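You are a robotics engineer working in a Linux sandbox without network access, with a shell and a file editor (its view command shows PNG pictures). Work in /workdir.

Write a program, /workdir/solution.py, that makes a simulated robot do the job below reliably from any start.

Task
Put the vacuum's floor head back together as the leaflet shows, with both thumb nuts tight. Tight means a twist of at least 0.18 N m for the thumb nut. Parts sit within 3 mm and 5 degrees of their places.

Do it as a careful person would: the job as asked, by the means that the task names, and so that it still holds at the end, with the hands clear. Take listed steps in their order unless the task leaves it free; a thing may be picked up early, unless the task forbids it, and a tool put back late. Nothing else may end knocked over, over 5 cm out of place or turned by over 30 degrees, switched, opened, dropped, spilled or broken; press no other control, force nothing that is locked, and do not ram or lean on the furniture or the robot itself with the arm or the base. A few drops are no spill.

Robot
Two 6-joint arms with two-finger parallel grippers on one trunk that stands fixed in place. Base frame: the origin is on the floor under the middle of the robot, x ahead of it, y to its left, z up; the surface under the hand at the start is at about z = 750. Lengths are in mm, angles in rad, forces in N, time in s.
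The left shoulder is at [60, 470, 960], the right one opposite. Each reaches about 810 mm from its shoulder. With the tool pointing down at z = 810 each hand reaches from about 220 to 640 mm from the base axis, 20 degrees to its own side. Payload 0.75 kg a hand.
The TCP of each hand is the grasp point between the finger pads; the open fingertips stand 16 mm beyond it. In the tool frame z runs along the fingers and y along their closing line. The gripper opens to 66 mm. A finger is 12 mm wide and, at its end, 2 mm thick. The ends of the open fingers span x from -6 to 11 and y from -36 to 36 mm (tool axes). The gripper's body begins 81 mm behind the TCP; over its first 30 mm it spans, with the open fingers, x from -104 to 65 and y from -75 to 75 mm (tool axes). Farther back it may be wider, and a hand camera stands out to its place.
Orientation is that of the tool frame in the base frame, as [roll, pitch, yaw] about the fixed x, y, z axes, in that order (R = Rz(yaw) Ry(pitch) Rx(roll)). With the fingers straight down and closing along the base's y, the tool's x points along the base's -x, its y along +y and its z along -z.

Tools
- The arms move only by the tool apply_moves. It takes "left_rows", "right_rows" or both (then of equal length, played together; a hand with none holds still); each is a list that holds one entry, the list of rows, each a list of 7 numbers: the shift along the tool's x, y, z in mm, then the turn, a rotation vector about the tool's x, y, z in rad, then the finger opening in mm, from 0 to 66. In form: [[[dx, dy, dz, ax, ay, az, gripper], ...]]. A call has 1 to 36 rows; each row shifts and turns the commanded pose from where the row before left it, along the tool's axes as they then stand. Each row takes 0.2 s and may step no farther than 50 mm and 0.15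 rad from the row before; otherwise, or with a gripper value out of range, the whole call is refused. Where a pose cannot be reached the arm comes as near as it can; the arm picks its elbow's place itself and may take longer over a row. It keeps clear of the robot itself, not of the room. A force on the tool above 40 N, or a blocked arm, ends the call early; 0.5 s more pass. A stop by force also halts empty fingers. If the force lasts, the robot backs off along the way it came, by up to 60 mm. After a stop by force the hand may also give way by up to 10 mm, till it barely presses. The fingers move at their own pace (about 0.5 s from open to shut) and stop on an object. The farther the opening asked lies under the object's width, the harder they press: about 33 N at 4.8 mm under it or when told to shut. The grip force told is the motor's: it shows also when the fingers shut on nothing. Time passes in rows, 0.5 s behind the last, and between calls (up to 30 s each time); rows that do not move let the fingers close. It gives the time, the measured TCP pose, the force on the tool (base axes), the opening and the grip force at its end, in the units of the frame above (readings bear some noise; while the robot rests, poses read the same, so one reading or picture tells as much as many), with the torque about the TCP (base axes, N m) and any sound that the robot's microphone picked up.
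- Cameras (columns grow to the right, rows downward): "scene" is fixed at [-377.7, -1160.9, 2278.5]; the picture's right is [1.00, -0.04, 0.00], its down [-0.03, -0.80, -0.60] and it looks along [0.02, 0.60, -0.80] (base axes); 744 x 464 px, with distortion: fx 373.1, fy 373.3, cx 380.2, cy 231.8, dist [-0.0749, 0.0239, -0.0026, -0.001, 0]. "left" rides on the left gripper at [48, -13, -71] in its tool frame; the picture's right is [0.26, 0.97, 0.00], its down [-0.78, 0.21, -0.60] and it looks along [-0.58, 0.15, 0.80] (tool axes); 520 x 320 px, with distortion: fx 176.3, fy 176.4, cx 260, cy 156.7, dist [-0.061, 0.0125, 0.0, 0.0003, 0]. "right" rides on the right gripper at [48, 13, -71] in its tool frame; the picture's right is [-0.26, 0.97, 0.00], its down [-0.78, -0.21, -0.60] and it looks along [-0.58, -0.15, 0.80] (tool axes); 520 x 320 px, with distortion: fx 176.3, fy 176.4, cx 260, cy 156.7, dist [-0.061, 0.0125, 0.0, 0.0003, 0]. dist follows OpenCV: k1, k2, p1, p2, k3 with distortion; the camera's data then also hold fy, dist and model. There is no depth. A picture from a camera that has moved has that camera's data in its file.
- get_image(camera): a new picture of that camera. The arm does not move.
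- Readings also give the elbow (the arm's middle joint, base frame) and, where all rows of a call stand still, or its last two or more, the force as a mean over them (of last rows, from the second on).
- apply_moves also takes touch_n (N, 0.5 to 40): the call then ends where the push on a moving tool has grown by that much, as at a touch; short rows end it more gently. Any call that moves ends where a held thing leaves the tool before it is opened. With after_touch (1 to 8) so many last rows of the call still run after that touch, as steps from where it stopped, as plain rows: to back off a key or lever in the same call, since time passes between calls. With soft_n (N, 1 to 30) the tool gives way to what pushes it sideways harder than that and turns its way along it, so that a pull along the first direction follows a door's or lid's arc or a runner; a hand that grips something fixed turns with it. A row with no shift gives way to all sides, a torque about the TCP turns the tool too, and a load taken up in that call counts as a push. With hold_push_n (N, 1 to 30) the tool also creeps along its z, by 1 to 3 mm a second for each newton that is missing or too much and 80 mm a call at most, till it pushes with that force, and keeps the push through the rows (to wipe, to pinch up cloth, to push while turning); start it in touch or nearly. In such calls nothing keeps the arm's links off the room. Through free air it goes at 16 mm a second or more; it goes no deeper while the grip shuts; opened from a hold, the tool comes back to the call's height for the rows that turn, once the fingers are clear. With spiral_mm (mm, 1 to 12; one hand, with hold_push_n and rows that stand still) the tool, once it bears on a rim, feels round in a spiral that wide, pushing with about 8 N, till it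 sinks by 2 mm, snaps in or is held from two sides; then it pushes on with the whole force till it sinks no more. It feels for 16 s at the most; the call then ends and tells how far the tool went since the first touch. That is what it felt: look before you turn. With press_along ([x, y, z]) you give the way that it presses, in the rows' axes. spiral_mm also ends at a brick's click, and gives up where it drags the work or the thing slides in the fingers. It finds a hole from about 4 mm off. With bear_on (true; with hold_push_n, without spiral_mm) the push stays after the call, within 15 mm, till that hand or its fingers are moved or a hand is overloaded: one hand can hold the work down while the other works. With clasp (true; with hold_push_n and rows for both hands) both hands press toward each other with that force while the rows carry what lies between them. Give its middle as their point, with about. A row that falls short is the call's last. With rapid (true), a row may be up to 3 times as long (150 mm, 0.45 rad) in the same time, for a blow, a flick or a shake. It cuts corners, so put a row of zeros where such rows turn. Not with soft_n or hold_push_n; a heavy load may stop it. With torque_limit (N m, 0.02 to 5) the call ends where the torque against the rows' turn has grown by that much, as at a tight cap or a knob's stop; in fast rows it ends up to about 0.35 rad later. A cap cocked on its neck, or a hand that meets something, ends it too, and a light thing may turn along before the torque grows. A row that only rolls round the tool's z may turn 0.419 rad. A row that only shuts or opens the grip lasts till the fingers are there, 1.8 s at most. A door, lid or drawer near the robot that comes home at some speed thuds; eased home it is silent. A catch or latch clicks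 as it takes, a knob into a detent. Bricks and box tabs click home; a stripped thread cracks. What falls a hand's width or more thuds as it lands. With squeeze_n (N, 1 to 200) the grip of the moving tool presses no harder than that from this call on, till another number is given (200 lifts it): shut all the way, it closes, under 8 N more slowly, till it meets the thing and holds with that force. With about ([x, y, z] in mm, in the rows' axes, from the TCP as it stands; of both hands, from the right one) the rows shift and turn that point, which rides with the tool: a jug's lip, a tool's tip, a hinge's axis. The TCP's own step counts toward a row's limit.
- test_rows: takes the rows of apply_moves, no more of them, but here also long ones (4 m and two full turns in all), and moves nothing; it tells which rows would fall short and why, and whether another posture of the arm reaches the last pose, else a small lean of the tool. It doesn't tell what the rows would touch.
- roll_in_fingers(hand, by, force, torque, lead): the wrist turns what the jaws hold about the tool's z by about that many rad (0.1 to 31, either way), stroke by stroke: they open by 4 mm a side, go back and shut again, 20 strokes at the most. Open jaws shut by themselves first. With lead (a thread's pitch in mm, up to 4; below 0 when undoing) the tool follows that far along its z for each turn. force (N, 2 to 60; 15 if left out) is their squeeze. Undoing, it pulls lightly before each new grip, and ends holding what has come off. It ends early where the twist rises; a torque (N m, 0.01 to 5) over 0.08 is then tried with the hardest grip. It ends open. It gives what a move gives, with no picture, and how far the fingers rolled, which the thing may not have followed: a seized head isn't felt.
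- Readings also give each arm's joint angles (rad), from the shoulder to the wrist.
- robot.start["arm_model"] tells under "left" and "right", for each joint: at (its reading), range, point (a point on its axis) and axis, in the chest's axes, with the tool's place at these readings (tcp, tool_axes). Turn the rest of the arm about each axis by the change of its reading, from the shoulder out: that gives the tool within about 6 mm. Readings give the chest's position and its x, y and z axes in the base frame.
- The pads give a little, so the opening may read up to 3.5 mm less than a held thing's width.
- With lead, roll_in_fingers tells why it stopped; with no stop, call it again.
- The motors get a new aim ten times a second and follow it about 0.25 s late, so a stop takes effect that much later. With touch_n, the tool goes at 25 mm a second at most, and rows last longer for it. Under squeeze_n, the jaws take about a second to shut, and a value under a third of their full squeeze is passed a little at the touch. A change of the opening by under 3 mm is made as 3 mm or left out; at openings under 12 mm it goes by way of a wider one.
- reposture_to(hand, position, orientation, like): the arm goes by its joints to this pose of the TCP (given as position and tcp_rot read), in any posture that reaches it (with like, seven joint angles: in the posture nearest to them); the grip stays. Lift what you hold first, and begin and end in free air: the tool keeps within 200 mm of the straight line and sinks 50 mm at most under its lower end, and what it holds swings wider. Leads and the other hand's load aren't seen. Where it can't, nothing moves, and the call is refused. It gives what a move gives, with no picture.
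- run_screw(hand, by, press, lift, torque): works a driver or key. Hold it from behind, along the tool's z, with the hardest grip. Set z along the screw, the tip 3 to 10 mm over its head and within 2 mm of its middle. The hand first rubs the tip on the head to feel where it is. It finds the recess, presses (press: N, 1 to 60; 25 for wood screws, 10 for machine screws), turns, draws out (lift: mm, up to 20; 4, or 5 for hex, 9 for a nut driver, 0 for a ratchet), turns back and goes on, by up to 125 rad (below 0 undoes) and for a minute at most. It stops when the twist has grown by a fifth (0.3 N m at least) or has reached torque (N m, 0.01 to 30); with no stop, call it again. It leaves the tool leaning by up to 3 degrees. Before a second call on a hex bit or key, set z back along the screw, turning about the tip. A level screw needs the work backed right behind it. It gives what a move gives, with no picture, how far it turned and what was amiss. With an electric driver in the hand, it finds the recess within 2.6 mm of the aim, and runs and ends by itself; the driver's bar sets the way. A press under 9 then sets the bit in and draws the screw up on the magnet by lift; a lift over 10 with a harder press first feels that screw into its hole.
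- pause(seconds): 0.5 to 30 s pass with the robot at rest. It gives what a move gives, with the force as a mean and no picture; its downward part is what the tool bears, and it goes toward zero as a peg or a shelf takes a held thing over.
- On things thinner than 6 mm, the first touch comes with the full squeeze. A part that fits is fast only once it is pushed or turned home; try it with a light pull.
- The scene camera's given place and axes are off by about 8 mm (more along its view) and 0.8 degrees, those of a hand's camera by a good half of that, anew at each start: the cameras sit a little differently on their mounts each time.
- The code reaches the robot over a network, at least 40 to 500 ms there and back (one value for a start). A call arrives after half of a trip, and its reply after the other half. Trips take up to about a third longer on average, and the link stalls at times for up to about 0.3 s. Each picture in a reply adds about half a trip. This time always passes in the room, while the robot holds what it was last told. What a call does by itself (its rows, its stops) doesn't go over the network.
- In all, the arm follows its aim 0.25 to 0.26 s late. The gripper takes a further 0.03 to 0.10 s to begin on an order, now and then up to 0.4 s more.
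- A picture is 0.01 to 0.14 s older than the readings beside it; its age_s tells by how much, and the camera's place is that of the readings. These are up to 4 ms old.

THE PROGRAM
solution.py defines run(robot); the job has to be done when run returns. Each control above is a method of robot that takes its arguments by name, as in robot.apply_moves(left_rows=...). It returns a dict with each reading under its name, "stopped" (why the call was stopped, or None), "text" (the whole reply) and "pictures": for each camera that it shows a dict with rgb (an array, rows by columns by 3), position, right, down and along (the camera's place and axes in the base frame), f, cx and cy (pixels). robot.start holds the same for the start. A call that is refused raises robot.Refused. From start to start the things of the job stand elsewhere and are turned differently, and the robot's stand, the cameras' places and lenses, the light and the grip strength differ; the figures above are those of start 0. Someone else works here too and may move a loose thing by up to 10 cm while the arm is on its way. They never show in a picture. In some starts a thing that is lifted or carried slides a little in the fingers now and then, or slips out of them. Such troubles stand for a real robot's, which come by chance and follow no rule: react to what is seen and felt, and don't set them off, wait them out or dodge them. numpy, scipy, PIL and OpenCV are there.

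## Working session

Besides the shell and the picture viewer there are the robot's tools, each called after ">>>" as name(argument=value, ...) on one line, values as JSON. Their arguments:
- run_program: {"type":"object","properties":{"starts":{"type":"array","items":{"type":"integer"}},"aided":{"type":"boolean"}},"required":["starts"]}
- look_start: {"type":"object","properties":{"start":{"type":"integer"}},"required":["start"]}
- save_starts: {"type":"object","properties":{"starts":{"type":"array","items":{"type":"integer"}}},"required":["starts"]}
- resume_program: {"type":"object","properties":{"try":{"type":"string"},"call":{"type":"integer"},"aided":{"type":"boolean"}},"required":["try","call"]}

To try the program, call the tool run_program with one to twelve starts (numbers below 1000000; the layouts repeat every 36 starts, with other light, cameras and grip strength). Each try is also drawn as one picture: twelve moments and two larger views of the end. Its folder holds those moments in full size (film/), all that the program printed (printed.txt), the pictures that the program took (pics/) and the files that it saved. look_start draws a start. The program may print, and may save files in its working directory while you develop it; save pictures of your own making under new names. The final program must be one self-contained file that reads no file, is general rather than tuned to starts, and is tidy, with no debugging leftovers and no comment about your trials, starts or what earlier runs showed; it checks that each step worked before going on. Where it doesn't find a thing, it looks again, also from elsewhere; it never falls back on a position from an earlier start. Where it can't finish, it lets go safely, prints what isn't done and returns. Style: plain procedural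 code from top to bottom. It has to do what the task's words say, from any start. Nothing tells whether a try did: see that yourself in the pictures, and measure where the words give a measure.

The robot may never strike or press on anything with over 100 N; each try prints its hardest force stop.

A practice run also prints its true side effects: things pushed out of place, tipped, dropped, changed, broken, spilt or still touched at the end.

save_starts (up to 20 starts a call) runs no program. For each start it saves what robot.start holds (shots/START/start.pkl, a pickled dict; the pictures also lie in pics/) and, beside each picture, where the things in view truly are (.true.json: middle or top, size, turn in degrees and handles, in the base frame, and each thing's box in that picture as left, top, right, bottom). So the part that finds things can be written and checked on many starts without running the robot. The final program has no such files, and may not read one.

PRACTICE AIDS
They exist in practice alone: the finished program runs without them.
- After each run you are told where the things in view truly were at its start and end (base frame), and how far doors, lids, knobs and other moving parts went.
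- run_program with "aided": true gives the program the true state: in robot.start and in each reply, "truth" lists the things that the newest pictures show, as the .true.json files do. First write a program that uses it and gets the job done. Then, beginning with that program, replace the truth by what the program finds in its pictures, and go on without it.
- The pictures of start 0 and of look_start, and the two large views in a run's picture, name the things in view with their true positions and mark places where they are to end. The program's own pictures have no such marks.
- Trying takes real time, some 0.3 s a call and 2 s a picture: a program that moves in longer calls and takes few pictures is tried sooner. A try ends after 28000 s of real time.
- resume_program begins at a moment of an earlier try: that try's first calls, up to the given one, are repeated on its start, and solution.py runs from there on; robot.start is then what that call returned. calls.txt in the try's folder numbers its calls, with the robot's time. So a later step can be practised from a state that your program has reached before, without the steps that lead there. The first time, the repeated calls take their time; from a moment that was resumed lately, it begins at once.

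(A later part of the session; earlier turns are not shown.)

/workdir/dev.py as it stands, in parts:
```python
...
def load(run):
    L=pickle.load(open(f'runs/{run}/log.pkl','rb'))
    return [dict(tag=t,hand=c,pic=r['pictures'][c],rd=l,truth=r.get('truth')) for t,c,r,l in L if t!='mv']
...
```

```bash
cd /workdir; cat src/f_detect.py src/j_run.py
```

```text
# ---------------------------------------------------------------- finding the parts

CELL = 4
LATTICE = np.mgrid[-224:225:CELL, -476:477:CELL, -8:69:CELL].transpose(1, 2, 3, 0).astype(np.float32)
UNDER_PLATE = box(-60, 60, -125, 125, -30, 12)
KINDS = ("plate", "roller", "nut", "wheel", "block")
# How a part can lie: its turn before the yaw, the range of yaws that differ, and how many to try.
RESTS = {"plate": [((0, 0, 0), 2 * np.pi, 60)], "roller": [((0, 0, 0), np.pi, 36)],
         "nut": [((0, 0, 0), 0, 1), ((0, .6, 0), 2 * np.pi, 8), ((0, np.pi / 2, 0), np.pi, 6)],
         "wheel": [((0, 0, 0), np.pi, 12), ((0, 1.06, 0), 2 * np.pi, 8)],
         "block": [((0, 0, 0), np.pi, 16), ((np.pi, 0, 0), np.pi, 16), ((0, np.pi / 2, 0), 2 * np.pi, 24)]}
LOOSE = {"plate": [4, 4, 3, .03, .08, .04], "roller": [6, 3, 3, 0, .03, .04], "nut": [2, 2, 3, .2, .2, 0],
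         "wheel": [4, 4, 3, 0, .06, .2], "block": [2.5, 2.5, 3, .04, .04, .12]}
MERIT = {"plate": .8, "roller": .6, "nut": .62, "wheel": .6, "block": .68}
OVERVIEW = ((0, 170, -1.57), (0, 40, -1.57), (0, 300, -1.57), (0, 420, -1.57), (-50, 260, 0), (-170, 230, 0),
            (-170, 60, -.4))
CLOSE_VIEW = [(x, y, yaw) for x, yaw in ((-170, -1.57), (-150, .3), (0, 0), (130, -1.2)) for y in (50, 220, 390)]


def likeness(view):
    """How much each pixel looks like each kind of part, by its colour against the mat's."""
    pixels = project(view, LINES[~RIM, 6])
    mat = sample(view.smooth, pixels)[sample(view.mat, pixels, 0) > .99]
    shade = np.log((view.smooth + 12) / ((np.median(mat, 0) if len(mat) else 100) + 12))
    light, red, green = shade.mean(2), shade[..., 0] - shade[..., 1], shade[..., 1] - shade[..., 2]
    tyre = ramp(2 * (red + green) - light, .6, 1) * ramp(light, -.1, -.4)
    hub = binary_fill_holes(tyre > .5) * cv2.morphologyEx(tyre, cv2.MORPH_CLOSE, np.ones((31, 31), np.uint8))
    return [ramp(light, .1, .3) * ramp(red + green, .4, .25),
            ramp(green + .8 * light, .5, .75) * ramp(red, .1, .3),
            ramp(green - red, .3, .5) * ramp(red, .55, .35),
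            np.maximum(tyre, hub) * ramp(red + green, .55, .35),
            ramp(light + 2 * green, .15, .45) * ramp(green, .4, .27) * ramp(red, .3, .2)]


def votes(views):
    """For each kind, how well the pictures agree that it fills each cell of the lattice."""
    total, weights = np.zeros((len(KINDS), *LATTICE.shape[:3]), np.float32), .2
    for view in views:
        way = LATTICE - view.cam[:3, 3].astype(np.float32)
        pixels = project(view, LATTICE, view.cam.astype(np.float32))
        weight = sample(view.free, pixels, 0) * (unit(way) @ view.cam[:3, 2] > .4) * np.minimum(300 / norm(way), 1) ** 3
        total += np.array([sample(image.astype(np.float32), pixels) for image in likeness(view)]) * weight
        weights = weights + weight
    return total / weights


def filled(solids, T, margin):
    """The cells of the lattice that lie in solids at the pose T, or within margin of them."""
    corners, cells = carry(T, np.vstack([solid.corners for solid in solids])), np.zeros(LATTICE.shape[:3], bool)
    near = np.all((LATTICE > corners.min(0) - margin) & (LATTICE < corners.max(0) + margin), -1)
    cells[near] = depth_in(solids, carry(inv(T), LATTICE[near])) > -margin
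    return cells


def template(kind, R):
    """Points that a part turned by R fills, and points beside it that it leaves free, with their weights."""
    corners = SHAPES[kind].hull @ R.T
    points = np.mgrid[tuple(slice(low - margin, high + margin, 2) for low, high, margin
                            in zip(corners.min(0), corners.max(0), (12, 12, .5)))].transpose(1, 2, 3, 0)
    inside = depth_in(SHAPES[kind].solids, points @ R) > -(1.1 if kind == "plate" else 0)
    away = 2 * cv2.distanceTransform((~inside.any(2)).astype(np.uint8), cv2.DIST_L2, 3)
    beside = ((away > 3) & (away < 11))[..., None] & inside.any((0, 1))
    return points[inside | beside], (inside / inside.sum() - beside / beside.sum())[inside | beside]


def likely_poses(kind, volume, count):
    """The best few places for a part, each with its best turns, by laying its shape over the votes."""
    form, size = SHAPES[kind], (144, 270, 30)
    spectrum, rests = scipy.fft.rfftn(volume.astype(np.float32), size), []
    floor = 45 * (np.abs(carry(inv(S.housing.T), LATTICE)[..., :2] + [30, 0]) < [70, 135]).all(-1)
    beyond = np.any(np.abs(LATTICE[..., :2] + [8, 0]) > [206, 462], -1)
    for tilt, period, steps in RESTS[kind]:
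        points, weights = template(kind, turn(tilt))
        best, best_yaw = np.full(volume.shape, -1, np.float32), np.zeros(volume.shape, np.float32)
        for yaw in np.arange(steps) * period / steps:
            pattern = np.zeros(size, np.float32)
            np.add.at(pattern, tuple(np.round(-points @ turn(yaw * Z).T / CELL).astype(int).T), weights)
            scores = scipy.fft.irfftn(spectrum * scipy.fft.rfftn(pattern), size)[tuple(map(slice, volume.shape))]
            best_yaw[scores > best] = yaw
            best = np.maximum(best, scores)
        best -= ramp(LATTICE[..., 2] + (form.hull @ turn(tilt)[2]).min() - floor, 10, 40) + beyond
        rests.append((turn(tilt), best, best_yaw))
    places = []
    for _ in range(count):
        scores = np.max([best for _, best, _ in rests], 0)
        near = norm(LATTICE - LATTICE.reshape(-1, 3)[scores.argmax()])
        poses = []
        for R, best, best_yaw in rests:
            cell = np.unravel_index(np.where(near < 13, best, -1).argmax(), best.shape)
            poses.append((best[cell], flat(*LATTICE[cell], best_yaw[cell]) @ pose(R=R)))
            best[near < min(.9 * form.size + 6, 40)] = -1
        places.append(poses)
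    return places


def best_views(views, place):
    """The few pictures that show a place from nearest."""
    seeing = [view for view in views if sample(view.free, project(view, place[None]), 0)[0] > .99
              and unit(place - view.cam[:3, 3]) @ view.cam[:3, 2] > .4]
    return sorted(seeing, key=lambda view: norm(place - view.cam[:3, 3]))[:4]


def likely_part(kind, poses, views):
    """Fits the edges of a part from each of the poses; gives the best fit's merit and the part."""
    tries = [(0, None)]
    for rank, (score, T) in enumerate(poses):
        if score < max(.08, .6 * max(score for score, _ in poses)):
            continue
        seeing = best_views(views, T[:3, 3])
        for yaw in np.linspace(0, RESTS[kind][rank][1], {"wheel": 8, "block": max(1, rank)}.get(kind, 1), False):
            part = SimpleNamespace(kind=kind, T=nudge(T, np.r_[0, 0, 0, yaw * Z]), done=False)
            part.T, share, count = fit(kind, part.T, seeing, LOOSE[kind], others(part), part.T)
            if kind == "roller":
                measure_ends(part, seeing)
            sunk = depth_in([BOARD, *FIXTURES], carry(part.T, SHAPES[kind].points)).max() > 3.5
            tries.append((share * count / (count + 10) + .3 * score - .06 * (rank > 0) - .15 * sunk, part))
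    return max(tries, key=lambda item: item[0])


def missing():
    """The kinds of the parts whose places are not known."""
    kinds = [seat.kind for seat in SEATS]
    for part in S.parts:
        kinds.remove(part.kind)
    return kinds


def forget(part):
    S.parts = [other for other in S.parts if other is not part]


def find_parts(views, doubt=0.):
    """Drops the loose parts that the pictures no longer show, and looks in them for the missing ones."""
    views = [view for view in views if view.located]
    for part in S.parts:
        seeing = best_views(views, part.T[:3, 3])
        if not part.done and len(seeing) > 2 and not refit(part, seeing, [2, 2, 1, .02, .02, .05]):
            forget(part)
    volumes = votes(views) * ~filled([BOARD, *FIXTURES], np.eye(4), 1)
    for kind in sorted(set(missing()), key=KINDS.index):
        taken = np.any([filled([UNDER_PLATE] if part.kind == "plate" and not part.done else SHAPES[part.kind].solids,
                               part.T, 1 if part.done else 5) for part in [S.housing, *S.parts]], 0)
        places = likely_poses(kind, volumes[KINDS.index(kind)] * ~taken, 1 if kind in ("plate", "roller") else 5)
        for merit, part in sorted((likely_part(kind, poses, views) for poses in places), key=lambda item: -item[0]):
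            if (merit > MERIT[kind] - doubt and kind in missing()
                    and all(norm(part.T[:3, 3] - other.T[:3, 3]) > 11 for other in S.parts)):
                S.parts.append(part)
                say("found", kind, part.T[:3, 3].round(1), part.T[2, :3].round(2), merit)


def survey(places, distance):
    """Pictures of the places, given for the left half of the board, and of their mirror images."""
    return [view for hand in sorted(HANDS, key=lambda hand: hand != S.out) for x, y, yaw in places
            for view in view_of(hand, (x, y * SIDE[hand], 0), distance, yaw)]


def views_about(place, distance, count):
    """Pictures of a place from different sides."""
    views = []
    for hand in sorted(HANDS, key=lambda hand: -SIDE[hand] * place[1] - 80 * (hand == S.out)):
        for yaw in (-1.57, 0, -2.4, .8, -.8):
            if len(views) < count:
                views += view_of(hand, place, distance, yaw)
    return views


def seek(kind, place=None):
    """Looks for a missing part: about the place where it was, all over the board, then from nearer."""
    wanted = missing().count(kind)
    views = []
    for stage in range(place is None, 4):
        if stage == 0:
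            views += views_about(place * [1, 1, 0], 230, 3)
        elif stage == 1:
            views += survey(OVERVIEW, 290)
        elif stage == 2:
            views += survey(CLOSE_VIEW, 200)
        find_parts(views, .12 * (stage == 3))
        if missing().count(kind) < wanted:
            return
    raise Trouble(f"a {kind} is nowhere to be seen")


# ---------------------------------------------------------------- the whole job

# The seats in the housing's frame, in the leaflet's order, and the hands that may fill them.
SEATS = [SimpleNamespace(kind=kind, T=flat(x, y * SIDE[hands[0]], z, yaw), hands=hands,
                         name=f"{hands[0]} {kind}" if y else kind)
         for kind, x, y, z, yaw in (("block", -62, 116.4, 22, np.pi / 2), ("roller", -62, 0, 24.2, np.pi / 2),
                                    ("wheel", -2, 98.3, 25.5, np.pi / 2), ("plate", -30, 0, 37, 0),
                                    ("nut", -2, 52.3, 40, 0))
         for hands in ((("left",), ("right",)) if y else (HANDS,))]
INSERT = {"block": insert_block, "roller": insert_roller, "wheel": insert_wheel,
          "plate": insert_plate, "nut": insert_nut}
# How far off in x, y, z and tilt a seated part may be measured. A wheel that is in its pocket at all lies right,
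# and so does a plate that lies flat, though it may have drawn the housing along in its nest.
PLAY = {"block": (2.5, 2.5, 2.5, .08), "roller": (2.5, 1.4, 2.5, .05), "wheel": (7, 5, 10, .15),
        "plate": (7, 5, 2, .035), "nut": (4, 4, 8.5, .2)}


def misfit(part, seat):
    """How far off its seat a part was last measured, in x, y, z and tilt."""
    T = inv(S.housing.T) @ upright(part)
    return np.r_[T[:3, 3] - seat.T[:3, 3], norm(T[:3, 2] - Z)]


def inspect(part):
    """Measures a part from two sides; looks for it if it is not there."""
    place = part.T[:3, 3]
    views = views_about(place, 170, 2)
    if norm(place[:2] - [-30, 0]) < 150:
        measure_housing(views)
    if not refit(part, views, [2, 3 if part.kind == "roller" else 2, 2, .04, .04, .04]):
        forget(part)
        seek(part.kind, place)


def recover():
    """After a mishap: puts down what is still held, gets the hand clear and finds out how things stand."""
    hand, held = S.out, S.held
    if held is not None and S.width[hand] < 4:
        S.held = None
        forget(held)
    relax(hand)
    if S.held is None:
        let_go(hand)
    elif S.mishaps > 9:  # as a last resort it is set down right where it is
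        for _ in range(2):
            send(hand, [[*-5 * tip_at(hand)[2, :3], 0, 0, 0]] * 36, touch_n=10)
        let_go(hand)
    else:
        glide(hand, raised(hand, shifted(tip_at(hand), 25 * Z), 75), speed=40)
        put_down(hand, held, S.width[hand] + 12, hand)
    if S.astray:
        find_board(hand)
    if any(part is S.part for part in S.parts):
        inspect(S.part)
    elif S.part is not None and S.part.kind in missing():
        seek(S.part.kind, S.part.T[:3, 3])
    S.part = None


def persist(tries, step, *arguments):
    """Does a step, and after each mishap does it again; True if it was done."""
    for _ in range(tries):
        try:
            if S.upset:
                recover()
                S.upset = False
            step(*arguments)
            S.mishaps = 0
            return True
        except (Trouble, S.robot.Refused, ValueError) as trouble:
            print(f"Mishap: {trouble}.")
            S.upset, S.mishaps = True, S.mishaps + 1
    return False


def take_stock():
    for hand in HANDS:
        measure_mount(hand)
        find_board(hand)
    S.home = S.cal[[0, 1, 3]]
    find_parts(survey(OVERVIEW, 290))
    while missing():
        seek(missing()[0])


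def clear_edges():
    """Moves in those parts that lie on or over the board's edge, and would fall off as it slides."""
    for part in S.parts:
        margin = 12 if part.kind in ("wheel", "roller") else 4
        if np.any(np.abs(part.T[:2, 3]) > np.array([190, 440]) - margin) and grasps(part):
            S.part = part
            grasp = take(part, None)
            put_down(grasp.hand, part, grasp.opening, grasp.taker)
            inspect(part)
    S.part = None


def bring_board_near():
    """Slides the board into both arms' reach, and sees where that has left the parts that roll."""
    goal = np.array([max(420, S.home[0] - 155), 0])
    for _ in range(4):
        if S.cal[0] > goal[0] + 20 or abs(S.cal[1]) > 20:
            haul_board(goal)
    find_parts(survey(OVERVIEW, 290))


def next_part(seat):
    """The loose part for a seat: one that is in it or nearly, else the one farthest to the seat's side."""
    if not any(part.kind == seat.kind and not part.done for part in S.parts):
        seek(seat.kind)
    return min((part for part in S.parts if part.kind == seat.kind and not part.done),
               key=lambda part: (norm(part.T[:3, 3] - seat.T[:3, 3]) > 40, -part.T[1, 3] * seat.T[1, 3]))


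def move(part, seat):
    """Takes a part to its seat if one grip will do, else to a place from which one will."""
    rehearsed = rehearse(part, seat) if part.kind == "plate" else None
    grasp = take(part, seat)
    found = grasp.direct and seating(grasp.hand, part.kind, part.grip, seat)
    if not found:
        return put_down(grasp.hand, part, grasp.opening, seat.hands[0])
    S.cal, S.cov = rehearsed or (S.cal, S.cov)
    INSERT[part.kind](grasp.hand, part, found[1])
    if part.kind != "nut":
        part.T = S.housing.T @ found[1]


def install(seat):
    """Works on a seat until its part is seen to be in it; a nut is then tightened."""
    for _ in range(6):
        part = S.part = next_part(seat)
        off = misfit(part, seat)
        fits = np.abs(off) < PLAY[part.kind]
        say("seat", part.kind, off)
        if fits.all():
            if part.kind == "nut":
                tighten(seat.hands[0], part)
            part.T, part.place, part.done, S.part = S.housing.T @ seat.T, seat.T, True, None
            return
        if part.kind == "roller" and fits[[0, 2, 3]].all():
            shift_roller(-off[1])
        else:
            move(part, seat)
        inspect(part)
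    raise Trouble(f"the {seat.kind} does not get into its seat")


def rehearse(part, seat):
    """Calibrates the empty hand where it will bring the plate, which will hide the mat from the camera."""
    grasp = plan(part, seat)
    if grasp.direct:
        T = S.housing.T @ seat.T @ inv(grip_of(part, grasp.T))
        S.grip[grasp.hand] = 66
        for height in (60, 25):
            travel(grasp.hand, shifted(T, height * Z))
            measure_housing([look(grasp.hand)])
    return S.cal.copy(), S.cov.copy()


def withdraw():
    for hand in HANDS:
        park(hand)


def begin(robot):
    S.robot, S.out, S.held, S.part, S.home = robot, "right", None, None, None
    S.upset, S.astray, S.mishaps = False, False, 0
    S.housing, S.parts = SimpleNamespace(kind="housing", T=flat(-2, 0), place=np.eye(4), done=True), []
    S.q, S.width, S.grip = {}, {}, {hand: 66 for hand in HANDS}
    read(robot.start)
    S.aim, S.looked = dict(S.q), dict(S.q)
    S.mount = {hand: inv(forward(hand, S.q[hand]) @ TIP) @ camera_of(robot.start["pictures"][hand]) for hand in HANDS}
    S.cal = np.r_[520, 0, 759, np.zeros(25)]
    S.cov = np.diag(np.r_[80, 80, 2, .05, np.tile([.025] * 6 + [4] * 3 + [.006] * 3, 2)] ** 2)


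def run(robot):
    begin(robot)
    ready, undone = persist(2, take_stock), []
    if ready:
        persist(5, clear_edges)
        ready = persist(4, bring_board_near)
    for seat in SEATS:
        ready = ready and persist(8, install, seat)
        if not ready:
            undone.append(f"fitting the {seat.name}")
    S.part = None
    if S.home is not None and not persist(4, return_board):
        undone.append("putting the board back")
    S.astray = False
    if not persist(3, withdraw):
        undone.append("taking the hands clear")
    print(f"Not done: {', '.join(undone)}." if undone else "The floor head is together and both nuts are tight.")
```

```bash
cd /workdir; sed -n 50,80p runs/056_start149/trace.txt | cut -c1-220; ls runs/056_start149/pics | grep png | sed -n 60,130p | tr '\n' ' '; cat dv.py | head -80; cat src/hook.py
```

```text
[179]    held block [0.  0.2 0.2] [-3.  7. -1.] 0.86 83
[182]    held block [0.1 0.2 0.2] [ 1.  7. -2.] 0.81 82
[182]    housing housing [-0.1 -0.4  0. ] [0. 0. 1.] 0.61 353
[186]    held block [0.  0.  0.1] [ 2. -7. -6.] 0.87 70
[186] block z 47.9
[194]    housing housing [ 1.7  0.4 -0. ] [-0. -0. -8.] 0.72 1554
[194]    refit block [ 0.7  0.9 -0.1] [-3. -8. -2.] 0.82 248
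[194] seat block [-0.08  0.01 -0.11  0.01]
== s1 True 194 clock 376 cpu 1
[194] seat roller [ 98.46 376.86  -8.     0.  ]
[198]    refit roller [-0.2  0.2 -0.2] [ 2.  1. -2.] 0.90 121
[198] ends 0.00 60.2
[206] took roller left True [-0.2  0.7 -0.2] [  1. -12.  -2.] width 30.6
[208]    held roller [ 0.2  0.2 -0.7] [-2. -3. -1.] 0.82 108
   [209] apply_moves: stopped in row 4 (left hand): the held thing left the tool; the commanded pose is now the measured one
Mishap: the left arm was stopped: stopped in row 4 (left hand): the held thing left the tool; the commanded pose is now the measured one.
   [210] apply_moves: heard: thud
[220] ends 22.8 1.65
[249]    refit plate [-0.1  0.1 -0.1] [ 0.  0. -0.] 0.90 3247
[249]    refit nut [ 0.1  0.1 -0. ] [-1. -2.  0.] 0.83 215
[249]    refit nut [ 0.   0.1 -0. ] [-12.   8.  -0.] 0.84 230
[249]    refit wheel [ 0.   0.1 -0.1] [-1. -3.  2.] 0.73 496
[249]    refit wheel [0.1 0.2 0.1] [-3.  4. -7.] 0.65 481
[249] ends -29.0 2.60
[300]    refit plate [ 0.2 -0.  -0.3] [0. 2. 0.] 0.88 2767
[300]    refit nut [-0.1  0.1  0.1] [ 7.  1. -3.] 0.88 203
[300]    refit nut [-0.1  0.1  0. ] [6. 4. 4.] 0.82 229
[300]    refit wheel [ 0.  -0.1  0.2] [ -5. -12.   6.] 0.77 477
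[300]    refit wheel [-0.2 -0.2 -0.5] [ -8.   8. -24.] 0.66 502
[300] ends -1.00 9.4
[300]    refit plate [-0.  0.  0.] [-0. -0. -0.] 0.88 2767
218_right.png 225_right.png 227_right.png 232_left.png 242_left.png 250_left.png 252_left.png 256_left.png 258_left.png 260_left.png 262_left.png 264_left.png 266_left.png 269_left.png 271_left.png 274_right.png 276_right.png 278_right.png 280_right.png 283_right.png 285_right.png 287_right.png 289_right.png 291_right.png 293_right.png 297_right.png 299_right.png 301_right.png 303_right.png 305_right.png 307_right.png 309_right.png 311_right.png 313_right.png 317_left.png 319_left.png 321_left.png 324_left.png 326_left.png 328_left.png 331_left.png 333_left.png 335_left.png 337_left.png 339_left.png 341_left.png 347_left.png 350_left.png 353_left.png 355_left.png 357_left.png 359_left.png 361_left.png 363_left.png 366_left.png 368_left.png 371_right.png 373_right.png 375_right.png 377_right.png 379_right.png 381_right.png 383_right.png 386_right.png 388_right.png 390_right.png 393_right.png 395_right.png 397_right.png 399_right.png 401_right.png import pickle,sys,os,time,glob,numpy as np,cv2
os.system('cd /workdir; cat src/[a-z]_*.py > sol.py')
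from sol import *
from dev import montage,gam
from lay import layout
np.set_printoptions(precision=2,suppress=True,linewidth=220)
KIND={'bearing block':'block','small wheel':'wheel','brush roller':'roller','sole plate':'plate','thumb nut':'nut','floor head housing':'housing'}
def revive(v):
    v=SimpleNamespace(**v); v.rgb=v.rgb.astype(np.float32); v.free=v.free.astype(np.float32); v.smooth=cv2.GaussianBlur(v.rgb,(0,0),.6); return v
def keep(run):
    K=pickle.load(open(glob.glob(f'/workdir/runs/{run}*/keep.pkl')[0],'rb')); K['views']=[revive(v) for v in K.get('views',[])]
    if 'cal' in K: S.cal,S.mount=K['cal'],K['mount']
    return K
def true_parts(L):
    b=[t for t in L if 'board' in t['name']][0]; B=flat(*b['centre'][:2],759,np.radians(b['yaw']+90)); P=[]
    for t in L:
        k=KIND.get(t['name'])
        if k=='housing': P.append(SimpleNamespace(kind=k,T=np.eye(4),tilt=0))
        elif k: P.append(SimpleNamespace(kind=k,T=inv(B)@flat(*t['centre'],np.radians(t['yaw']+(90 if k=='plate' else 0))),tilt=t['tilt']))
    return P
def overlay(v,parts,sc=3,g=.7,others=True):
    im=cv2.resize(gam(v.rgb,g),None,fx=sc,fy=sc,interpolation=cv2.INTER_CUBIC)
    for p in parts:
        for u in edges_seen(v,p.kind,p.T,[o for o in parts if o is not p] if others else ())[1]: cv2.circle(im,tuple(((u+.5)*sc-.5).round().astype(int).tolist()),1 if sc>2.5 else 0,(0,255,255),-1)
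    return im
def crop(v,parts,place,half=40,sc=5,g=.6):
    c=project(v,np.array(place,float)).round().astype(int); im=np.pad(overlay(v,parts,sc,g),((200*sc,200*sc),(200*sc,200*sc),(0,0))); c=np.clip(c,-100,[620,420])+200
    return im[(c[1]-half)*sc:(c[1]+half)*sc,(c[0]-half)*sc:(c[0]+half)*sc]
def data(n):
    K=pickle.load(open(f'/workdir/data/{n}.pkl','rb')); S.cal,S.mount=K['cal'],K['mount']; S.out=S.held=None
    S.housing,S.parts=SimpleNamespace(kind='housing',T=flat(-1.5,0),done=True,place=np.eye(4)),[]
    return [revive(v) for v in K['views']],K['true']
def cp(run,name):
    c=pickle.load(open(glob.glob(f'/workdir/runs/{run}*/cp_{name}.pkl')[0],'rb')); S.__dict__.update(c['S']); return c['n']
import sol
sol.say=lambda *a:print(*a); sol.note=sol.spy=lambda *a:None
# ---- dev only
import pickle, time, traceback, os
np.set_printoptions(precision=2, suppress=True, linewidth=220)
LOG=[]
import builtins
TRACE=[]
def trace(*a): TRACE.append(' '.join(map(str,a)))
def print(*a,**k):
    trace(*a); builtins.print(f'[{S.robot.n}]',*a,**k)
class Spy:
    def __init__(s,r): s.r=r; s.start=r.start; s.Refused=r.Refused; s.n=0; LOG.append(('start',{},r.start))
    def __getattr__(s,name):
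        def f(**kw):
            out=getattr(s.r,name)(**kw); s.n+=1; LOG.append((name,kw,{**out,'pictures':{c:{**p,'rgb':None} for c,p in out.get('pictures',{}).items()}}))
            if name!='get_image':
                ex=' | '.join(l for l in out['text'].split('\n') if not l.startswith(('left_','right_','chest','clock','stops so far','head pan')) and 'joints allow' not in l)
                if ex: trace(f'   [{s.n}] {name}:',ex[:VERB])
            return out
        return f
VERB=260; STORE=False
KEEP={}
def dump():
    open('trace.txt','w').write('\n'.join(TRACE)+'\n')
    pickle.dump(LOG,open('log.pkl','wb')); pickle.dump(KEEP,open('keep.pkl','wb'))
def truth(cam='scene'):
    r=S.robot.get_image(camera=cam); T=r.get('truth') or []
    return T['things'] if isinstance(T,dict) else T
KIND={'bearing block':'block','small wheel':'wheel','brush roller':'roller','sole plate':'plate','thumb nut':'nut','floor head housing':'housing'}
def true_parts(L=None):
    L=L or truth()
    b=[t for t in L if 'board' in t['name']][0]; B=flat(*b['centre'][:2],759,np.radians(b['yaw']+90)); P=[]
    for t in L:
        k=KIND.get(t['name'])
        if k and k!='housing': P.append(SimpleNamespace(kind=k,T=inv(B)@flat(*t['centre'],np.radians(t['yaw']+(90 if k=='plate' else 0))),tilt=t['tilt']))
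    return P
def tell(kind=None):
    print('  TRUE',' | '.join(f"{p.kind} {p.T[:3,3].round(1)} {np.degrees(heading(p.T[:3,0])):.0f} t{p.tilt}" for p in true_parts() if kind in (None,p.kind)))
def store(v,parts=(),tag=''):
    if STORE: KEEP.setdefault('views',[]).append({**{k:x for k,x in v.__dict__.items() if k in('hand','q','K','dist','width','located','cam','tip')},'rgb':v.rgb,'free':v.free,'parts':[SimpleNamespace(kind=p.kind,T=p.T.copy()) for p in parts],'tag':tag})
def G(A,B):
    g=gap(A,B); return f"{g[:3].round(1)} {(g[3:]*1000).round(0)}"
def save_state():
    KEEP['S']={k:v for k,v in S.__dict__.items() if k not in('robot','reply','views')}; KEEP['cal']=S.cal; KEEP['mount']=S.mount
def short(x):
    if isinstance(x,(float,np.floating)): return f'{x:.2f}' if abs(x)<3 else f'{x:.1f}'
    if isinstance(x,(list,tuple)): return '('+' '.join(map(short,x))+')'
    return str(x)
def say(*a): trace(f'[{S.robot.n}]',*map(short,a))
def note(tag,part,T,share,count,views):
    if LOUD: say('  ',tag,part.kind,G(part.T,T),f'{share:.2f} {count}')
    for v in views: store(v,[SimpleNamespace(kind=part.kind,T=T)],f'{S.robot.n} {tag} {part.kind} {share:.2f}')
LOUD=True
def checkpoint(name,loud=1):
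    pickle.dump({'n':S.robot.n,'S':{k:v for k,v in S.__dict__.items() if k not in('robot','reply','views')}},open(f'cp_{name}.pkl','wb'))
def restore(robot,run,name):
    import glob
    c=pickle.load(open(glob.glob(f'/workdir/runs/{run}*/cp_{name}.pkl')[0],'rb')); S.__dict__.update(c['S']); S.robot=Spy(robot); S.robot.n=c['n']; S.reply=robot.start
def spy(view,lost,miss,count,share,information,odd):
    if GRID or odd>40 or count<7: say("     grid",int(lost),miss[:3].round(1),(miss[3:]*1000).round(),f"{count:.0f} {share:.2f} odd {odd:.0f}")
GRID=False
```

```bash
cd /workdir; cat rp.py; cat dev.py | head -40; cat > t44.py <<'E'
import pickle,glob,sys,cv2,numpy as np
from dev import montage
run=glob.glob(f'runs/{sys.argv[1]}*')[0]; a,b=int(sys.argv[2]),int(sys.argv[3])
L=pickle.load(open(run+'/log.pkl','rb'))
P=sorted([p for p in glob.glob(run+'/pics/*.png') if not '/000_' in p],key=lambda p:int(p.split('/')[-1].split('_')[0]))
ims=[];k=0
for n,(name,kw,out) in enumerate(L):
    if name=='get_image':
        if a<=n<=b:
            im=cv2.imread(P[k]); cv2.putText(im,f'{n} {P[k].split("/")[-1]}',(5,15),0,.5,(0,255,255),1); ims.append(im)
        k+=1
ims=ims[:9]
while len(ims)%3: ims.append(ims[0]*0)
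cv2.imwrite('pics/m.png',np.vstack([np.hstack(ims[i:i+3]) for i in range(0,len(ims),3)]))
E
python t44.py 056_start149 197 232
```

```text
import pickle,glob,sys,os,importlib
class Fake:
    class Refused(Exception): pass
    def __init__(s,run,upto=None):
        s.L=pickle.load(open(glob.glob(f'/workdir/runs/{run}*/log.pkl')[0],'rb')); s.start=s.L[0][2]; s.i=0; s.upto=upto
        s.pics=[f for f in sorted(glob.glob(f'/workdir/runs/{run}*/pics/*.png'),key=lambda f:int(os.path.basename(f).split('_')[0])) if '/000_' not in f]
    def __getattr__(s,name):
        def f(**kw):
            s.i+=1
            if s.i>=len(s.L) or s.i==s.upto: raise KeyboardInterrupt('end of log')
            n,k,out=s.L[s.i]
            if n!=name: raise KeyboardInterrupt(f'diverged at {s.i}: {name} vs {n}')
            import cv2
            return {**out,'pictures':{c:{**p,'rgb':cv2.imread(s.pics.pop(0))[...,::-1].copy()} for c,p in out.get('pictures',{}).items()}}
        return f
def replay(run,upto=None):
    import solution
    solution.dump=lambda:None; solution.checkpoint=lambda n:None
    try: solution.run(Fake(run,upto))
    except KeyboardInterrupt as e: print(e)
    return solution
if __name__=='__main__': replay(sys.argv[1])
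from base import *
from PIL import Image, ImageDraw
def load(run):
    L=pickle.load(open(f'runs/{run}/log.pkl','rb'))
    return [dict(tag=t,hand=c,pic=r['pictures'][c],rd=l,truth=r.get('truth')) for t,c,r,l in L if t!='mv']
def gam(a,g=0.6): return (255*(a/255.)**g).astype(np.uint8)
def montage(ims,out,sc=1.5,nc=2,labels=None):
    w,h=int(ims[0].shape[1]*sc),int(ims[0].shape[0]*sc)
    W=Image.new('RGB',(w*nc,h*((len(ims)+nc-1)//nc))); d=ImageDraw.Draw(W)
    for i,m in enumerate(ims):
        W.paste(Image.fromarray(m).resize((w,h),Image.LANCZOS),((i%nc)*w,(i//nc)*h))
        if labels is not None: d.text(((i%nc)*w+4,(i//nc+1)*h-14),str(labels[i]),fill=(0,255,0))
    W.save(out)
def cam_of(p):
    R=np.array([p['right'],p['down'],p['along']]).T; U,_,V=np.linalg.svd(R)
    return np.array(p['position'],float),U@V
def proj(p,C,X):
    Y=(X-C[0])@C[1]; z=np.maximum(Y[...,2],1e-3); x=Y[...,0]/z; y=Y[...,1]/z; r2=np.minimum(x*x+y*y,5); k=p['dist']
    f=1+k[0]*r2+k[1]*r2*r2
    return np.stack([p['cx']+p['f']*(x*f+2*k[2]*x*y+k[3]*(r2+2*x*x)),p['cy']+p['fy']*(y*f+k[2]*(r2+2*y*y)+2*k[3]*x*y)],-1)
def rect(p,C,z,x0,x1,y0,y1,res=.5,img=None):
    xs=np.arange(x1,x0,-res); ys=np.arange(y1,y0,-res)
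    X=np.stack([*np.meshgrid(xs,ys,indexing='ij'),np.full((len(xs),len(ys)),z)],-1)
    uv=proj(p,C,X).astype(np.float32)
    return cv2.remap(p['rgb'] if img is None else img,uv[...,0],uv[...,1],cv2.INTER_CUBIC)
def ticks(im,x0,x1,y0,y1,res,step=50,col=(0,255,0),full=False):
    im=im.copy()
    for x in np.arange(np.ceil(x0/step)*step,x1,step):
        v=int(round((x1-x)/res)); cv2.putText(im,str(int(x)),(0,v),0,.35,col)
        for y in np.arange(np.ceil(y0/step)*step,y1,step):
            u=int(round((y1-y)/res)); cv2.drawMarker(im,(u,v),col,cv2.MARKER_CROSS,4,1)
    for y in np.arange(np.ceil(y0/step)*step,y1,step):
        u=int(round((y1-y)/res)); cv2.putText(im,str(int(y)),(u,10),0,.35,col)
    return im
def ridge(rgb,s=1.1):
    g=np.log(cv2.GaussianBlur(rgb.astype(np.float32).mean(2),(0,0),s)+8)
    a=cv2.Sobel(g,-1,2,0,ksize=1); b=cv2.Sobel(g,-1,0,2,ksize=1); c=cv2.Sobel(g,-1,1,1,ksize=3)/4
    return -(a+b)/2+np.sqrt(((a-b)/2)**2+c*c)
```

View /workdir/pics/m.png

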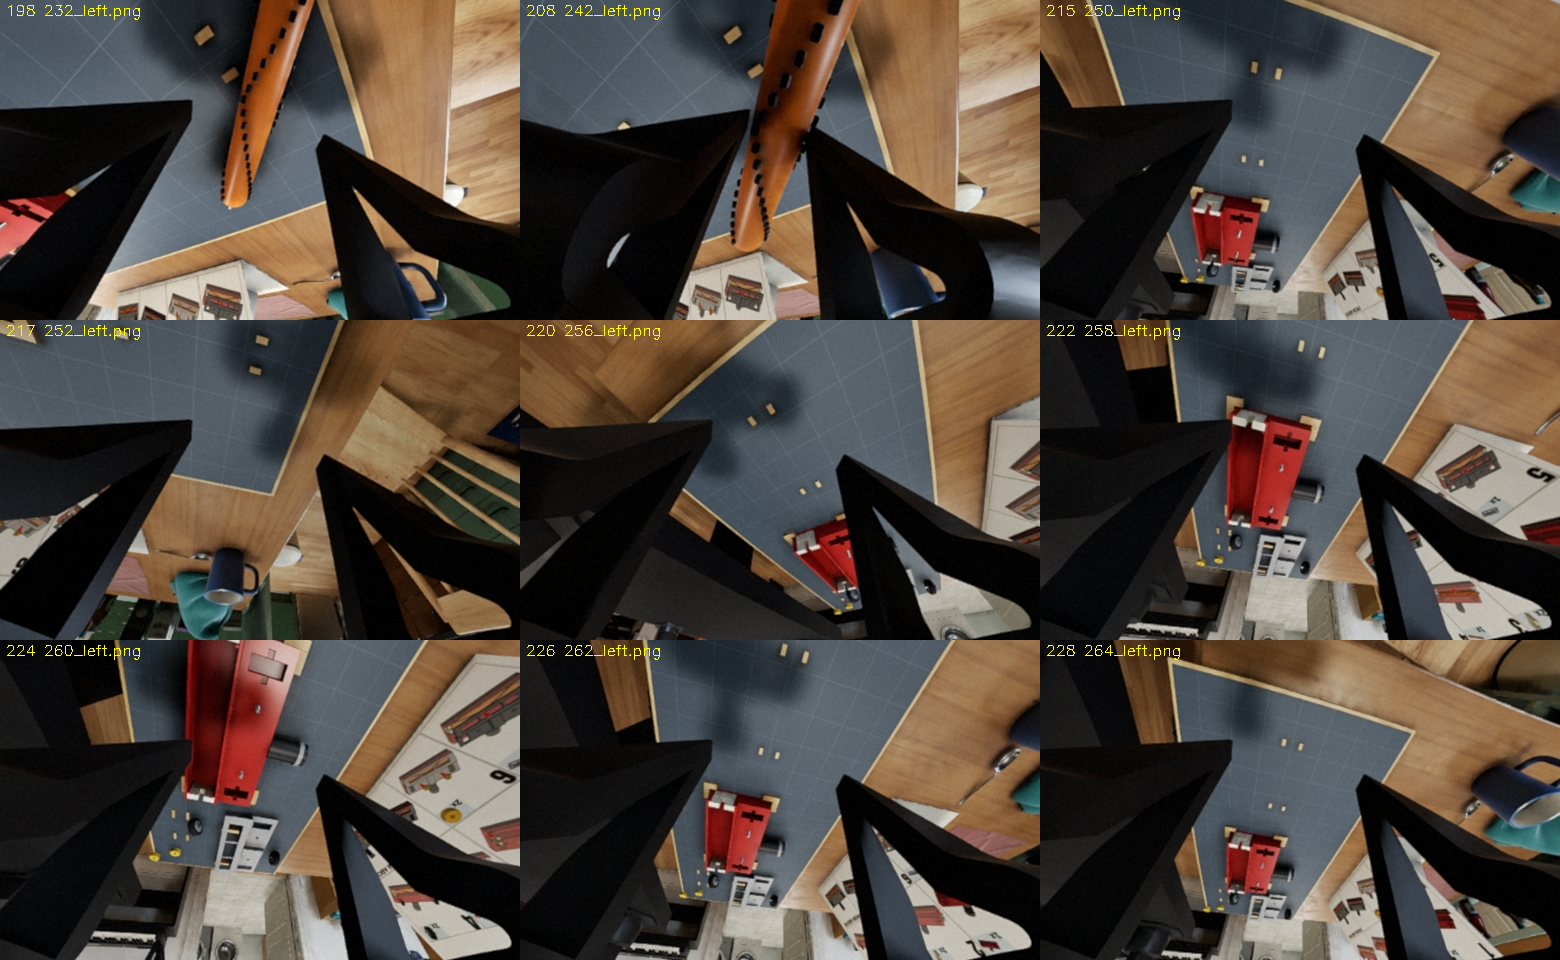

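```bash
cd /workdir; cat src/h_hand.py
```

```text
# ---------------------------------------------------------------- taking and putting down

# How far a part may be expected to shift and turn about the fingertips.
IN_FINGERS = {"block": [1.5, .5, 1.5, .02, .1, .02], "roller": [.1, .5, 1.5, .02, .1, .02],
              "wheel": [1.5, .2, 1.5, .005, 0, .005], "plate": [1.5, .5, 1.5, .02, .1, .02],
              "nut": [1.5, .3, 1.5, .005, .02, 0]}


def measure_held(hand, part):
    """Measures how the part sits between the fingers, where it may have slid or turned, and gives the picture."""
    view = look(hand)
    part.T = view.tip @ part.grip
    spread = np.array(IN_FINGERS[part.kind])
    T, share, count = fit(part.kind, part.T, [view], spread, others(part), view.tip)
    if share < SEEN[part.kind] + .05:
        spread += [2.5, 0, 1.5, 0, .2 * (spread[4] > 0), 0]
        slid = fit(part.kind, part.T, [view], spread, others(part), view.tip)
        T, share, count = slid if slid[1] > share + .05 else (T, share, count)
    note("held", part, T, share, count, [view])
    if share > .38 and count > 15:
        part.T = T
        part.grip = grip_of(part, view.tip)
    return view


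def close_on(hand, T, opening, width):
    """Goes in to the pose T and shuts the fingers on something of that width."""
    S.grip[hand] = opening
    glide(hand, before(T), backed(T, 22), speed=60)
    for back in (14, 7):
        creep(hand, backed(T, back)[:3, 3])
    settle(hand, T[:3, 3], 1, .7)
    if not -5 < jaws(hand, 0) - width < 3:
        raise Trouble(f"the fingers shut to {S.width[hand]:.0f} mm instead of {width} mm")


def lift(hand, part):
    """Lifts a held part; one from the board's edge is first brought in over the mat, if there is room."""
    inward = np.r_[np.clip(part.T[:2, 3], 30 - MAT, MAT - 30) - part.T[:2, 3], 0]
    up = shifted(tip_at(hand), 18 * Z)
    over = shifted(up, inward)
    if (norm(inward) > 25 and reaches(hand, over) and finger_room(over, S.width[hand], part) > 5
            and clearance(carry(over @ part.grip, SHAPES[part.kind].points), part).min() > 5):
        glide(hand, up, over, raised(hand, over, 75), speed=50)
    else:
        glide(hand, raised(hand, shifted(up, 7 * Z), 0), raised(hand, up, 75), speed=80)


def take(part, seat):
    """Picks a part up, and gives the grasp."""
    for _ in range(3):
        grasp, guess = plan(part, seat), part.T
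        S.grip[grasp.hand] = 66
        travel(grasp.hand, before(grasp.T))
        if not refit(part, [look(grasp.hand)], [3, 3, .7, .01, .01, .1]):
            raise Trouble(f"the {part.kind} is not where it was")
        grasp.T, error = part.T @ inv(guess) @ grasp.T, gap(guess, part.T)
        if (norm(error[:3]) < 6 and norm(error[3:]) < .2 and reaches(grasp.hand, grasp.T)
                and finger_room(grasp.T, grasp.opening, part) > 1):
            break
    else:
        raise Trouble(f"no grip on the {part.kind} was settled")
    hand = grasp.hand
    close_on(hand, grasp.T, grasp.opening, grasp.width)
    say("took", part.kind, hand, grasp.direct, G(tip_at(hand), grasp.T), "width", S.width[hand])
    part.grip = grip_of(part, tip_at(hand))
    part.grip[1, 3] *= part.kind == "plate"
    S.held = part
    lift(hand, part)
    measure_held(hand, part)
    return grasp


def bring(hand, part, T, height):
    """Moves a held part to that height over the pose T, setting it straight first if need be."""
    tip = shifted(T, height * Z) @ inv(part.grip)
    if norm(gap(tip_at(hand), tip)[3:]) > .015:
        glide(hand, shifted(tip, 4 * Z), speed=40)
    settle(hand, tip[:3, 3])


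def lower(hand, part, T, *heights):
    for height in heights:
        creep(hand, (shifted(T, height * Z) @ inv(part.grip))[:3, 3])
    part.T = tip_at(hand) @ part.grip


def let_go(hand, spare=8):
    """Opens the fingers a little and draws them back."""
    relax(hand)
    S.held = None
    jaws(hand, min(66, S.width[hand] + 2 + spare))
    glide(hand, raised(hand, before(tip_at(hand)), 0), speed=50)


def put_down(hand, part, opening, taker):
    found = free_place(hand, part, part.grip, opening, taker)
    if found is None:
        raise Trouble(f"there is no free place for the {part.kind}")
    T = found[1]
    travel(hand, shifted(T, 30 * Z) @ inv(part.grip))
    measure_held(hand, part)
    bring(hand, part, T, 10)
    lower(hand, part, T, 4, -1)
    let_go(hand)
    part.T = T


# ---------------------------------------------------------------- the steps of the leaflet

def hover(hand, part, place, height):
    """Holds the part over a pose in the housing and measures both."""
    travel(hand, shifted(S.housing.T @ place, height * Z) @ inv(part.grip))
    measure_housing([measure_held(hand, part)])


def insert_block(hand, part, place):
    """Dips one lower corner of the block into the slot, draws it into the slot's corner and stands it up."""
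    side = SIDE[hand]
    corner, vertex = np.array([-38, 109.9 * side, 40]), np.array([23.5, -6 * side, -18])

    def at(x, y, z, tilt=1., rock=1., yaw=.025):
        R = turn(-yaw * side * Z) @ turn(.18 * tilt * side * X) @ turn(.09 * rock * Y)
        return pose(corner + [x, -y * side, z] - R @ vertex, R @ place[:3, :3])

    def tip(*where):
        return S.housing.T @ at(*where) @ inv(part.grip)

    for _ in range(3):
        hover(hand, part, at(-2, -3.5, 0), 10)
        bring(hand, part, S.housing.T @ at(-2, -3.5, 0), 3)
        creep(hand, tip(-2, -3.5, -2.5)[:3, 3])
        glide(hand, tip(1, 2, -4), tip(1.5, 2, -6, .8, 0), tip(1.5, 2, -7, .6, 0, -.03), tip(1.5, 2, -7.5, .3, 0, .03),
              tip(1, 1.5, -8, 0, 0, -.025), tip(1, 1, -9, 0, 0, 0), speed=15, free=False)
        measure_held(hand, part)
        say("block z", part.T[2, 3])
        if part.T[2, 3] < 52:
            glide(hand, tip(-.5, -.5, -38, 0, 0, 0), speed=40, free=False)
            return let_go(hand)
        relax(hand)
        glide(hand, shifted(tip_at(hand), 15 * Z), speed=40)
    raise Trouble("the block does not enter its slot")


def insert_roller(hand, part, place):
    """Lowers the roller into its notches as far as the fingers have room between the walls."""
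    hover(hand, part, place, 38)
    T = S.housing.T @ place
    bring(hand, part, T, 28)
    lower(hand, part, T, 20, 14, 9)
    settle(hand, (shifted(T, 9 * Z) @ inv(part.grip))[:3, 3], .6, .1)
    say("roller", G(T, tip_at(hand) @ part.grip))
    let_go(hand, 2)


def shift_roller(by):
    """Pinches the roller as it lies in its bearings, and slides it along them; nothing else would centre it."""
    place = (-62, 0, 27.5)
    T = min((S.housing.T @ downward(place, yaw) for yaw in (np.pi / 2, -np.pi / 2)), key=lambda T: strain("left", T))
    S.grip["left"] = 66
    travel("left", before(T))
    measure_housing([look("left")])
    close_on("left", pose(carry(S.housing.T, place), T), 33.5, 30)
    start = tip_at("left")
    settle("left", start[:3, 3] + by * Y, .5, .2)
    say("shifted", by, G(start, tip_at("left")), start[:3, 3], S.width["left"])
    jaws("left", 34)
    glide("left", before(tip_at("left")), speed=50)


def insert_wheel(hand, part, place):
    """Tries the wheel in its narrow pocket, a little to either side if need be, until it sinks in."""
    for aside in (.3, -1, 1.5, 0, -2.2, 2.6):
        hover(hand, part, place, 36)
        T = shifted(S.housing.T @ place, aside * SIDE[hand] * Y)
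        bring(hand, part, T, 29)
        lower(hand, part, T, 26, 22, 19)
        say("wheel in", aside, G(S.housing.T @ place, part.T))
        if part.T[2, 3] < place[2, 3] + 23.3:
            lower(hand, part, T, 10, 4, 0)
            say("wheel", G(S.housing.T @ place, part.T))
            return let_go(hand)
        relax(hand)
        glide(hand, shifted(tip_at(hand), 12 * Z), speed=40)
    raise Trouble("the wheel does not enter its pocket")


def feel_onto_stud(hand, part, T, mouth, tilt, reach, pull=(0, 0, 0), depth=9):
    """Draws a tilted hole over a stud's top in sweeps until it hooks on, then levels and sinks it.

    T is the part's pose with the hole's mouth on the stud's top. Gives how far it has sunk."""
    top = carry(T, mouth)
    across = -outward(hand, top)
    out = np.cross(across, Z)

    def at(ahead, aside, down, lean=1., yaw=0., pulled=0.):
        R = turn(yaw * Z) @ turn(lean * tilt) @ T[:3, :3]
        place = top + (ahead - .4 * np.clip(down, 0, 4)) * out + aside * across - down * Z + pulled * np.array(pull)
        return pose(place - R @ mouth, R) @ inv(part.grip)

    def sunk():
        return top[2] - carry(tip_at(hand) @ part.grip, mouth)[2]

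    glide(hand, at(-reach - 9, 0, -12), speed=40)
    glide(hand, at(-reach - 3, 0, -4), speed=20)
    for ahead in np.arange(-reach, reach + 1.5, 1.25):
        glide(hand, at(ahead - .6, 1.5 + reach, 3), at(ahead, -1.5 - reach, 3.5), speed=10, free=False)
        say("sweep", np.array([out, across, Z]) @ (carry(tip_at(hand) @ part.grip, mouth) - top))
        if sunk() > 2:
            glide(hand, at(ahead, 0, 6, .7, .02), at(ahead, 0, 8, .5, -.02, .5), at(0, 0, 9, .3, .015, 1),
                  at(0, 0, (9 + depth) / 2, 0, -.015, 1), at(0, 0, depth, 0, 0, .5), speed=10, free=False)
            break
    return sunk()


def insert_plate(hand, part, place):
    T = shifted(S.housing.T @ place, 15 * Z)
    for reach in (2.5, 4, 6):
        travel(hand, shifted(T, 15 * Z) @ inv(part.grip))
        measure_held(hand, part)
        sunk = feel_onto_stud(hand, part, T, np.array([28, 0, -7]), -.14 * Y, reach, -6 * X, 19)
        say("plate", G(T, tip_at(hand) @ part.grip))
        if sunk > 12:
            return let_go(hand)
        relax(hand)
        glide(hand, shifted(tip_at(hand), 20 * Z), speed=30)
    raise Trouble("the plate does not go over the studs")


def twist(hand):
    """The torque with which the hand turns about its own z, as the motors tell it, in N m."""
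    return -forward(hand, S.q[hand])[:3, 2] @ S.reply[hand + "_torque"]


def insert_nut(hand, part, place):
    """Feels the held nut onto its stud, on which it slides down to the thread."""
    across = outward(hand, place[:3, 3])
    for ahead, aside in ((-1.2, 0), (.8, 0), (0, 2), (0, -2), (-3, 0)):
        hover(hand, part, place, 26)
        T = shifted(S.housing.T @ place, ahead * np.cross(Z, across) + aside * across)
        lower(hand, part, T, 20, 15, 10)
        say("nut at", G(S.housing.T @ place, part.T))
        down = -tip_at(hand)[2, :3]
        if not send(hand, [[0] * 6] * 5, hold_push_n=8, spiral_mm=4, press_along=down.tolist()):
            send(hand, [[*down, 0, 0, 0]] * 12, touch_n=.5)  # a stop takes the command back to the arm
        S.aim[hand] = S.q[hand].copy()
        measure_housing([measure_held(hand, part)])
        miss = gap(S.housing.T @ place, part.T)
        say("nut on", G(S.housing.T @ place, part.T))
        if miss[2] < 8.5 and norm(miss[:2]) < 4.5 and part.T[2, 2] > .97:
            return let_go(hand)
        glide(hand, shifted(tip_at(hand), 20 * Z), speed=30)
        if part.grip[2, 2] > -.98:
            raise Trouble("the nut has tipped in the fingers")
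    raise Trouble("the nut does not go onto its stud")


def grip_nut(hand, part, angle):
    """Winds the open hand back to that angle, sets the wrist's axis over the nut and shuts the fingers."""
    tip = tip_at(hand)
    lean = np.cross(tip[:3, 2], -Z)
    if norm(lean) > .04:
        glide(hand, nudge(tip, np.r_[0, 0, 0, lean]), speed=30)
    roll(hand, angle - .1)
    roll(hand, angle)
    part.T = flat(*part.T[:3, 3])
    if not refit(part, [look(hand)], [2, 2, 2, .01, .01, 0]):
        raise Trouble("the nut is not on its stud")
    tip = tip_at(hand)
    place = np.r_[part.T[:2, 3], max(part.T[2, 3] - 3.5, 38.5)] + TIP[0, 3] * tip[:3, 0]
    if norm((place - tip[:3, 3])[:2]) > 4:
        glide(hand, raised(hand, tip, place[2] + 15), speed=30)
        settle(hand, place + 13 * Z, 1.8)
    settle(hand, place, 1.8, .8)
    say("  nut", part.T[:3, 3], tip[:3, 3] - place, tip_at(hand)[:3, 3] - place, norm(tip[:2, 2]))
    if not 20 < jaws(hand, 0) < 28:
        raise Trouble("the fingers missed the nut")


def idle_twist(hand):
    """What the wrist's own friction reads as while it turns freely."""
    readings = []
    for _ in range(6):
        roll(hand, S.q[hand][5] + .07)
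        readings.append(twist(hand))
    return np.mean(sorted(readings)[2:])


def wrench(hand, idle):
    """Turns the gripped nut on in small steps until it is well over 0.18 N m or slips; gives the twists felt."""
    twists = [0.]
    while (S.q[hand][5] < 1 and S.width[hand] > 21.5 and max(twists) < .31
           and sum(felt > .22 for felt in twists) < 4):
        roll(hand, S.q[hand][5] + .07)
        twists.append(twist(hand) - idle)
    say("  twists", idle, twists, S.width[hand])
    return twists


def tighten(hand, part):
    """Runs the nut down its thread in long strokes, then makes it tight."""
    S.grip[hand] = 35
    travel(hand, downward(part.T[:3, 3] + 12 * Z, -SIDE[hand]))
    idle, snug = idle_twist(hand), False
    for _ in range(16):
        grip_nut(hand, part, -1 if snug else -2.6)
        if snug and part.T[2, 3] < 41.5 and tip_at(hand)[2, 3] > 35.5:
            twists = wrench(hand, idle)
            if max(twists) > .29 or sum(felt > .22 for felt in twists) > 1:
                return let_go(hand)
            snug = max(twists) > .1
        else:
            snug = roll(hand, 2.6, .18, torque_limit=.15) is not None
        if S.width[hand] < 20:  # the fingers have slid off the nut
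            relax(hand)
            glide(hand, shifted(tip_at(hand), 18 * Z), speed=30)
        jaws(hand, 35)
    raise Trouble("the nut does not get tight")
```

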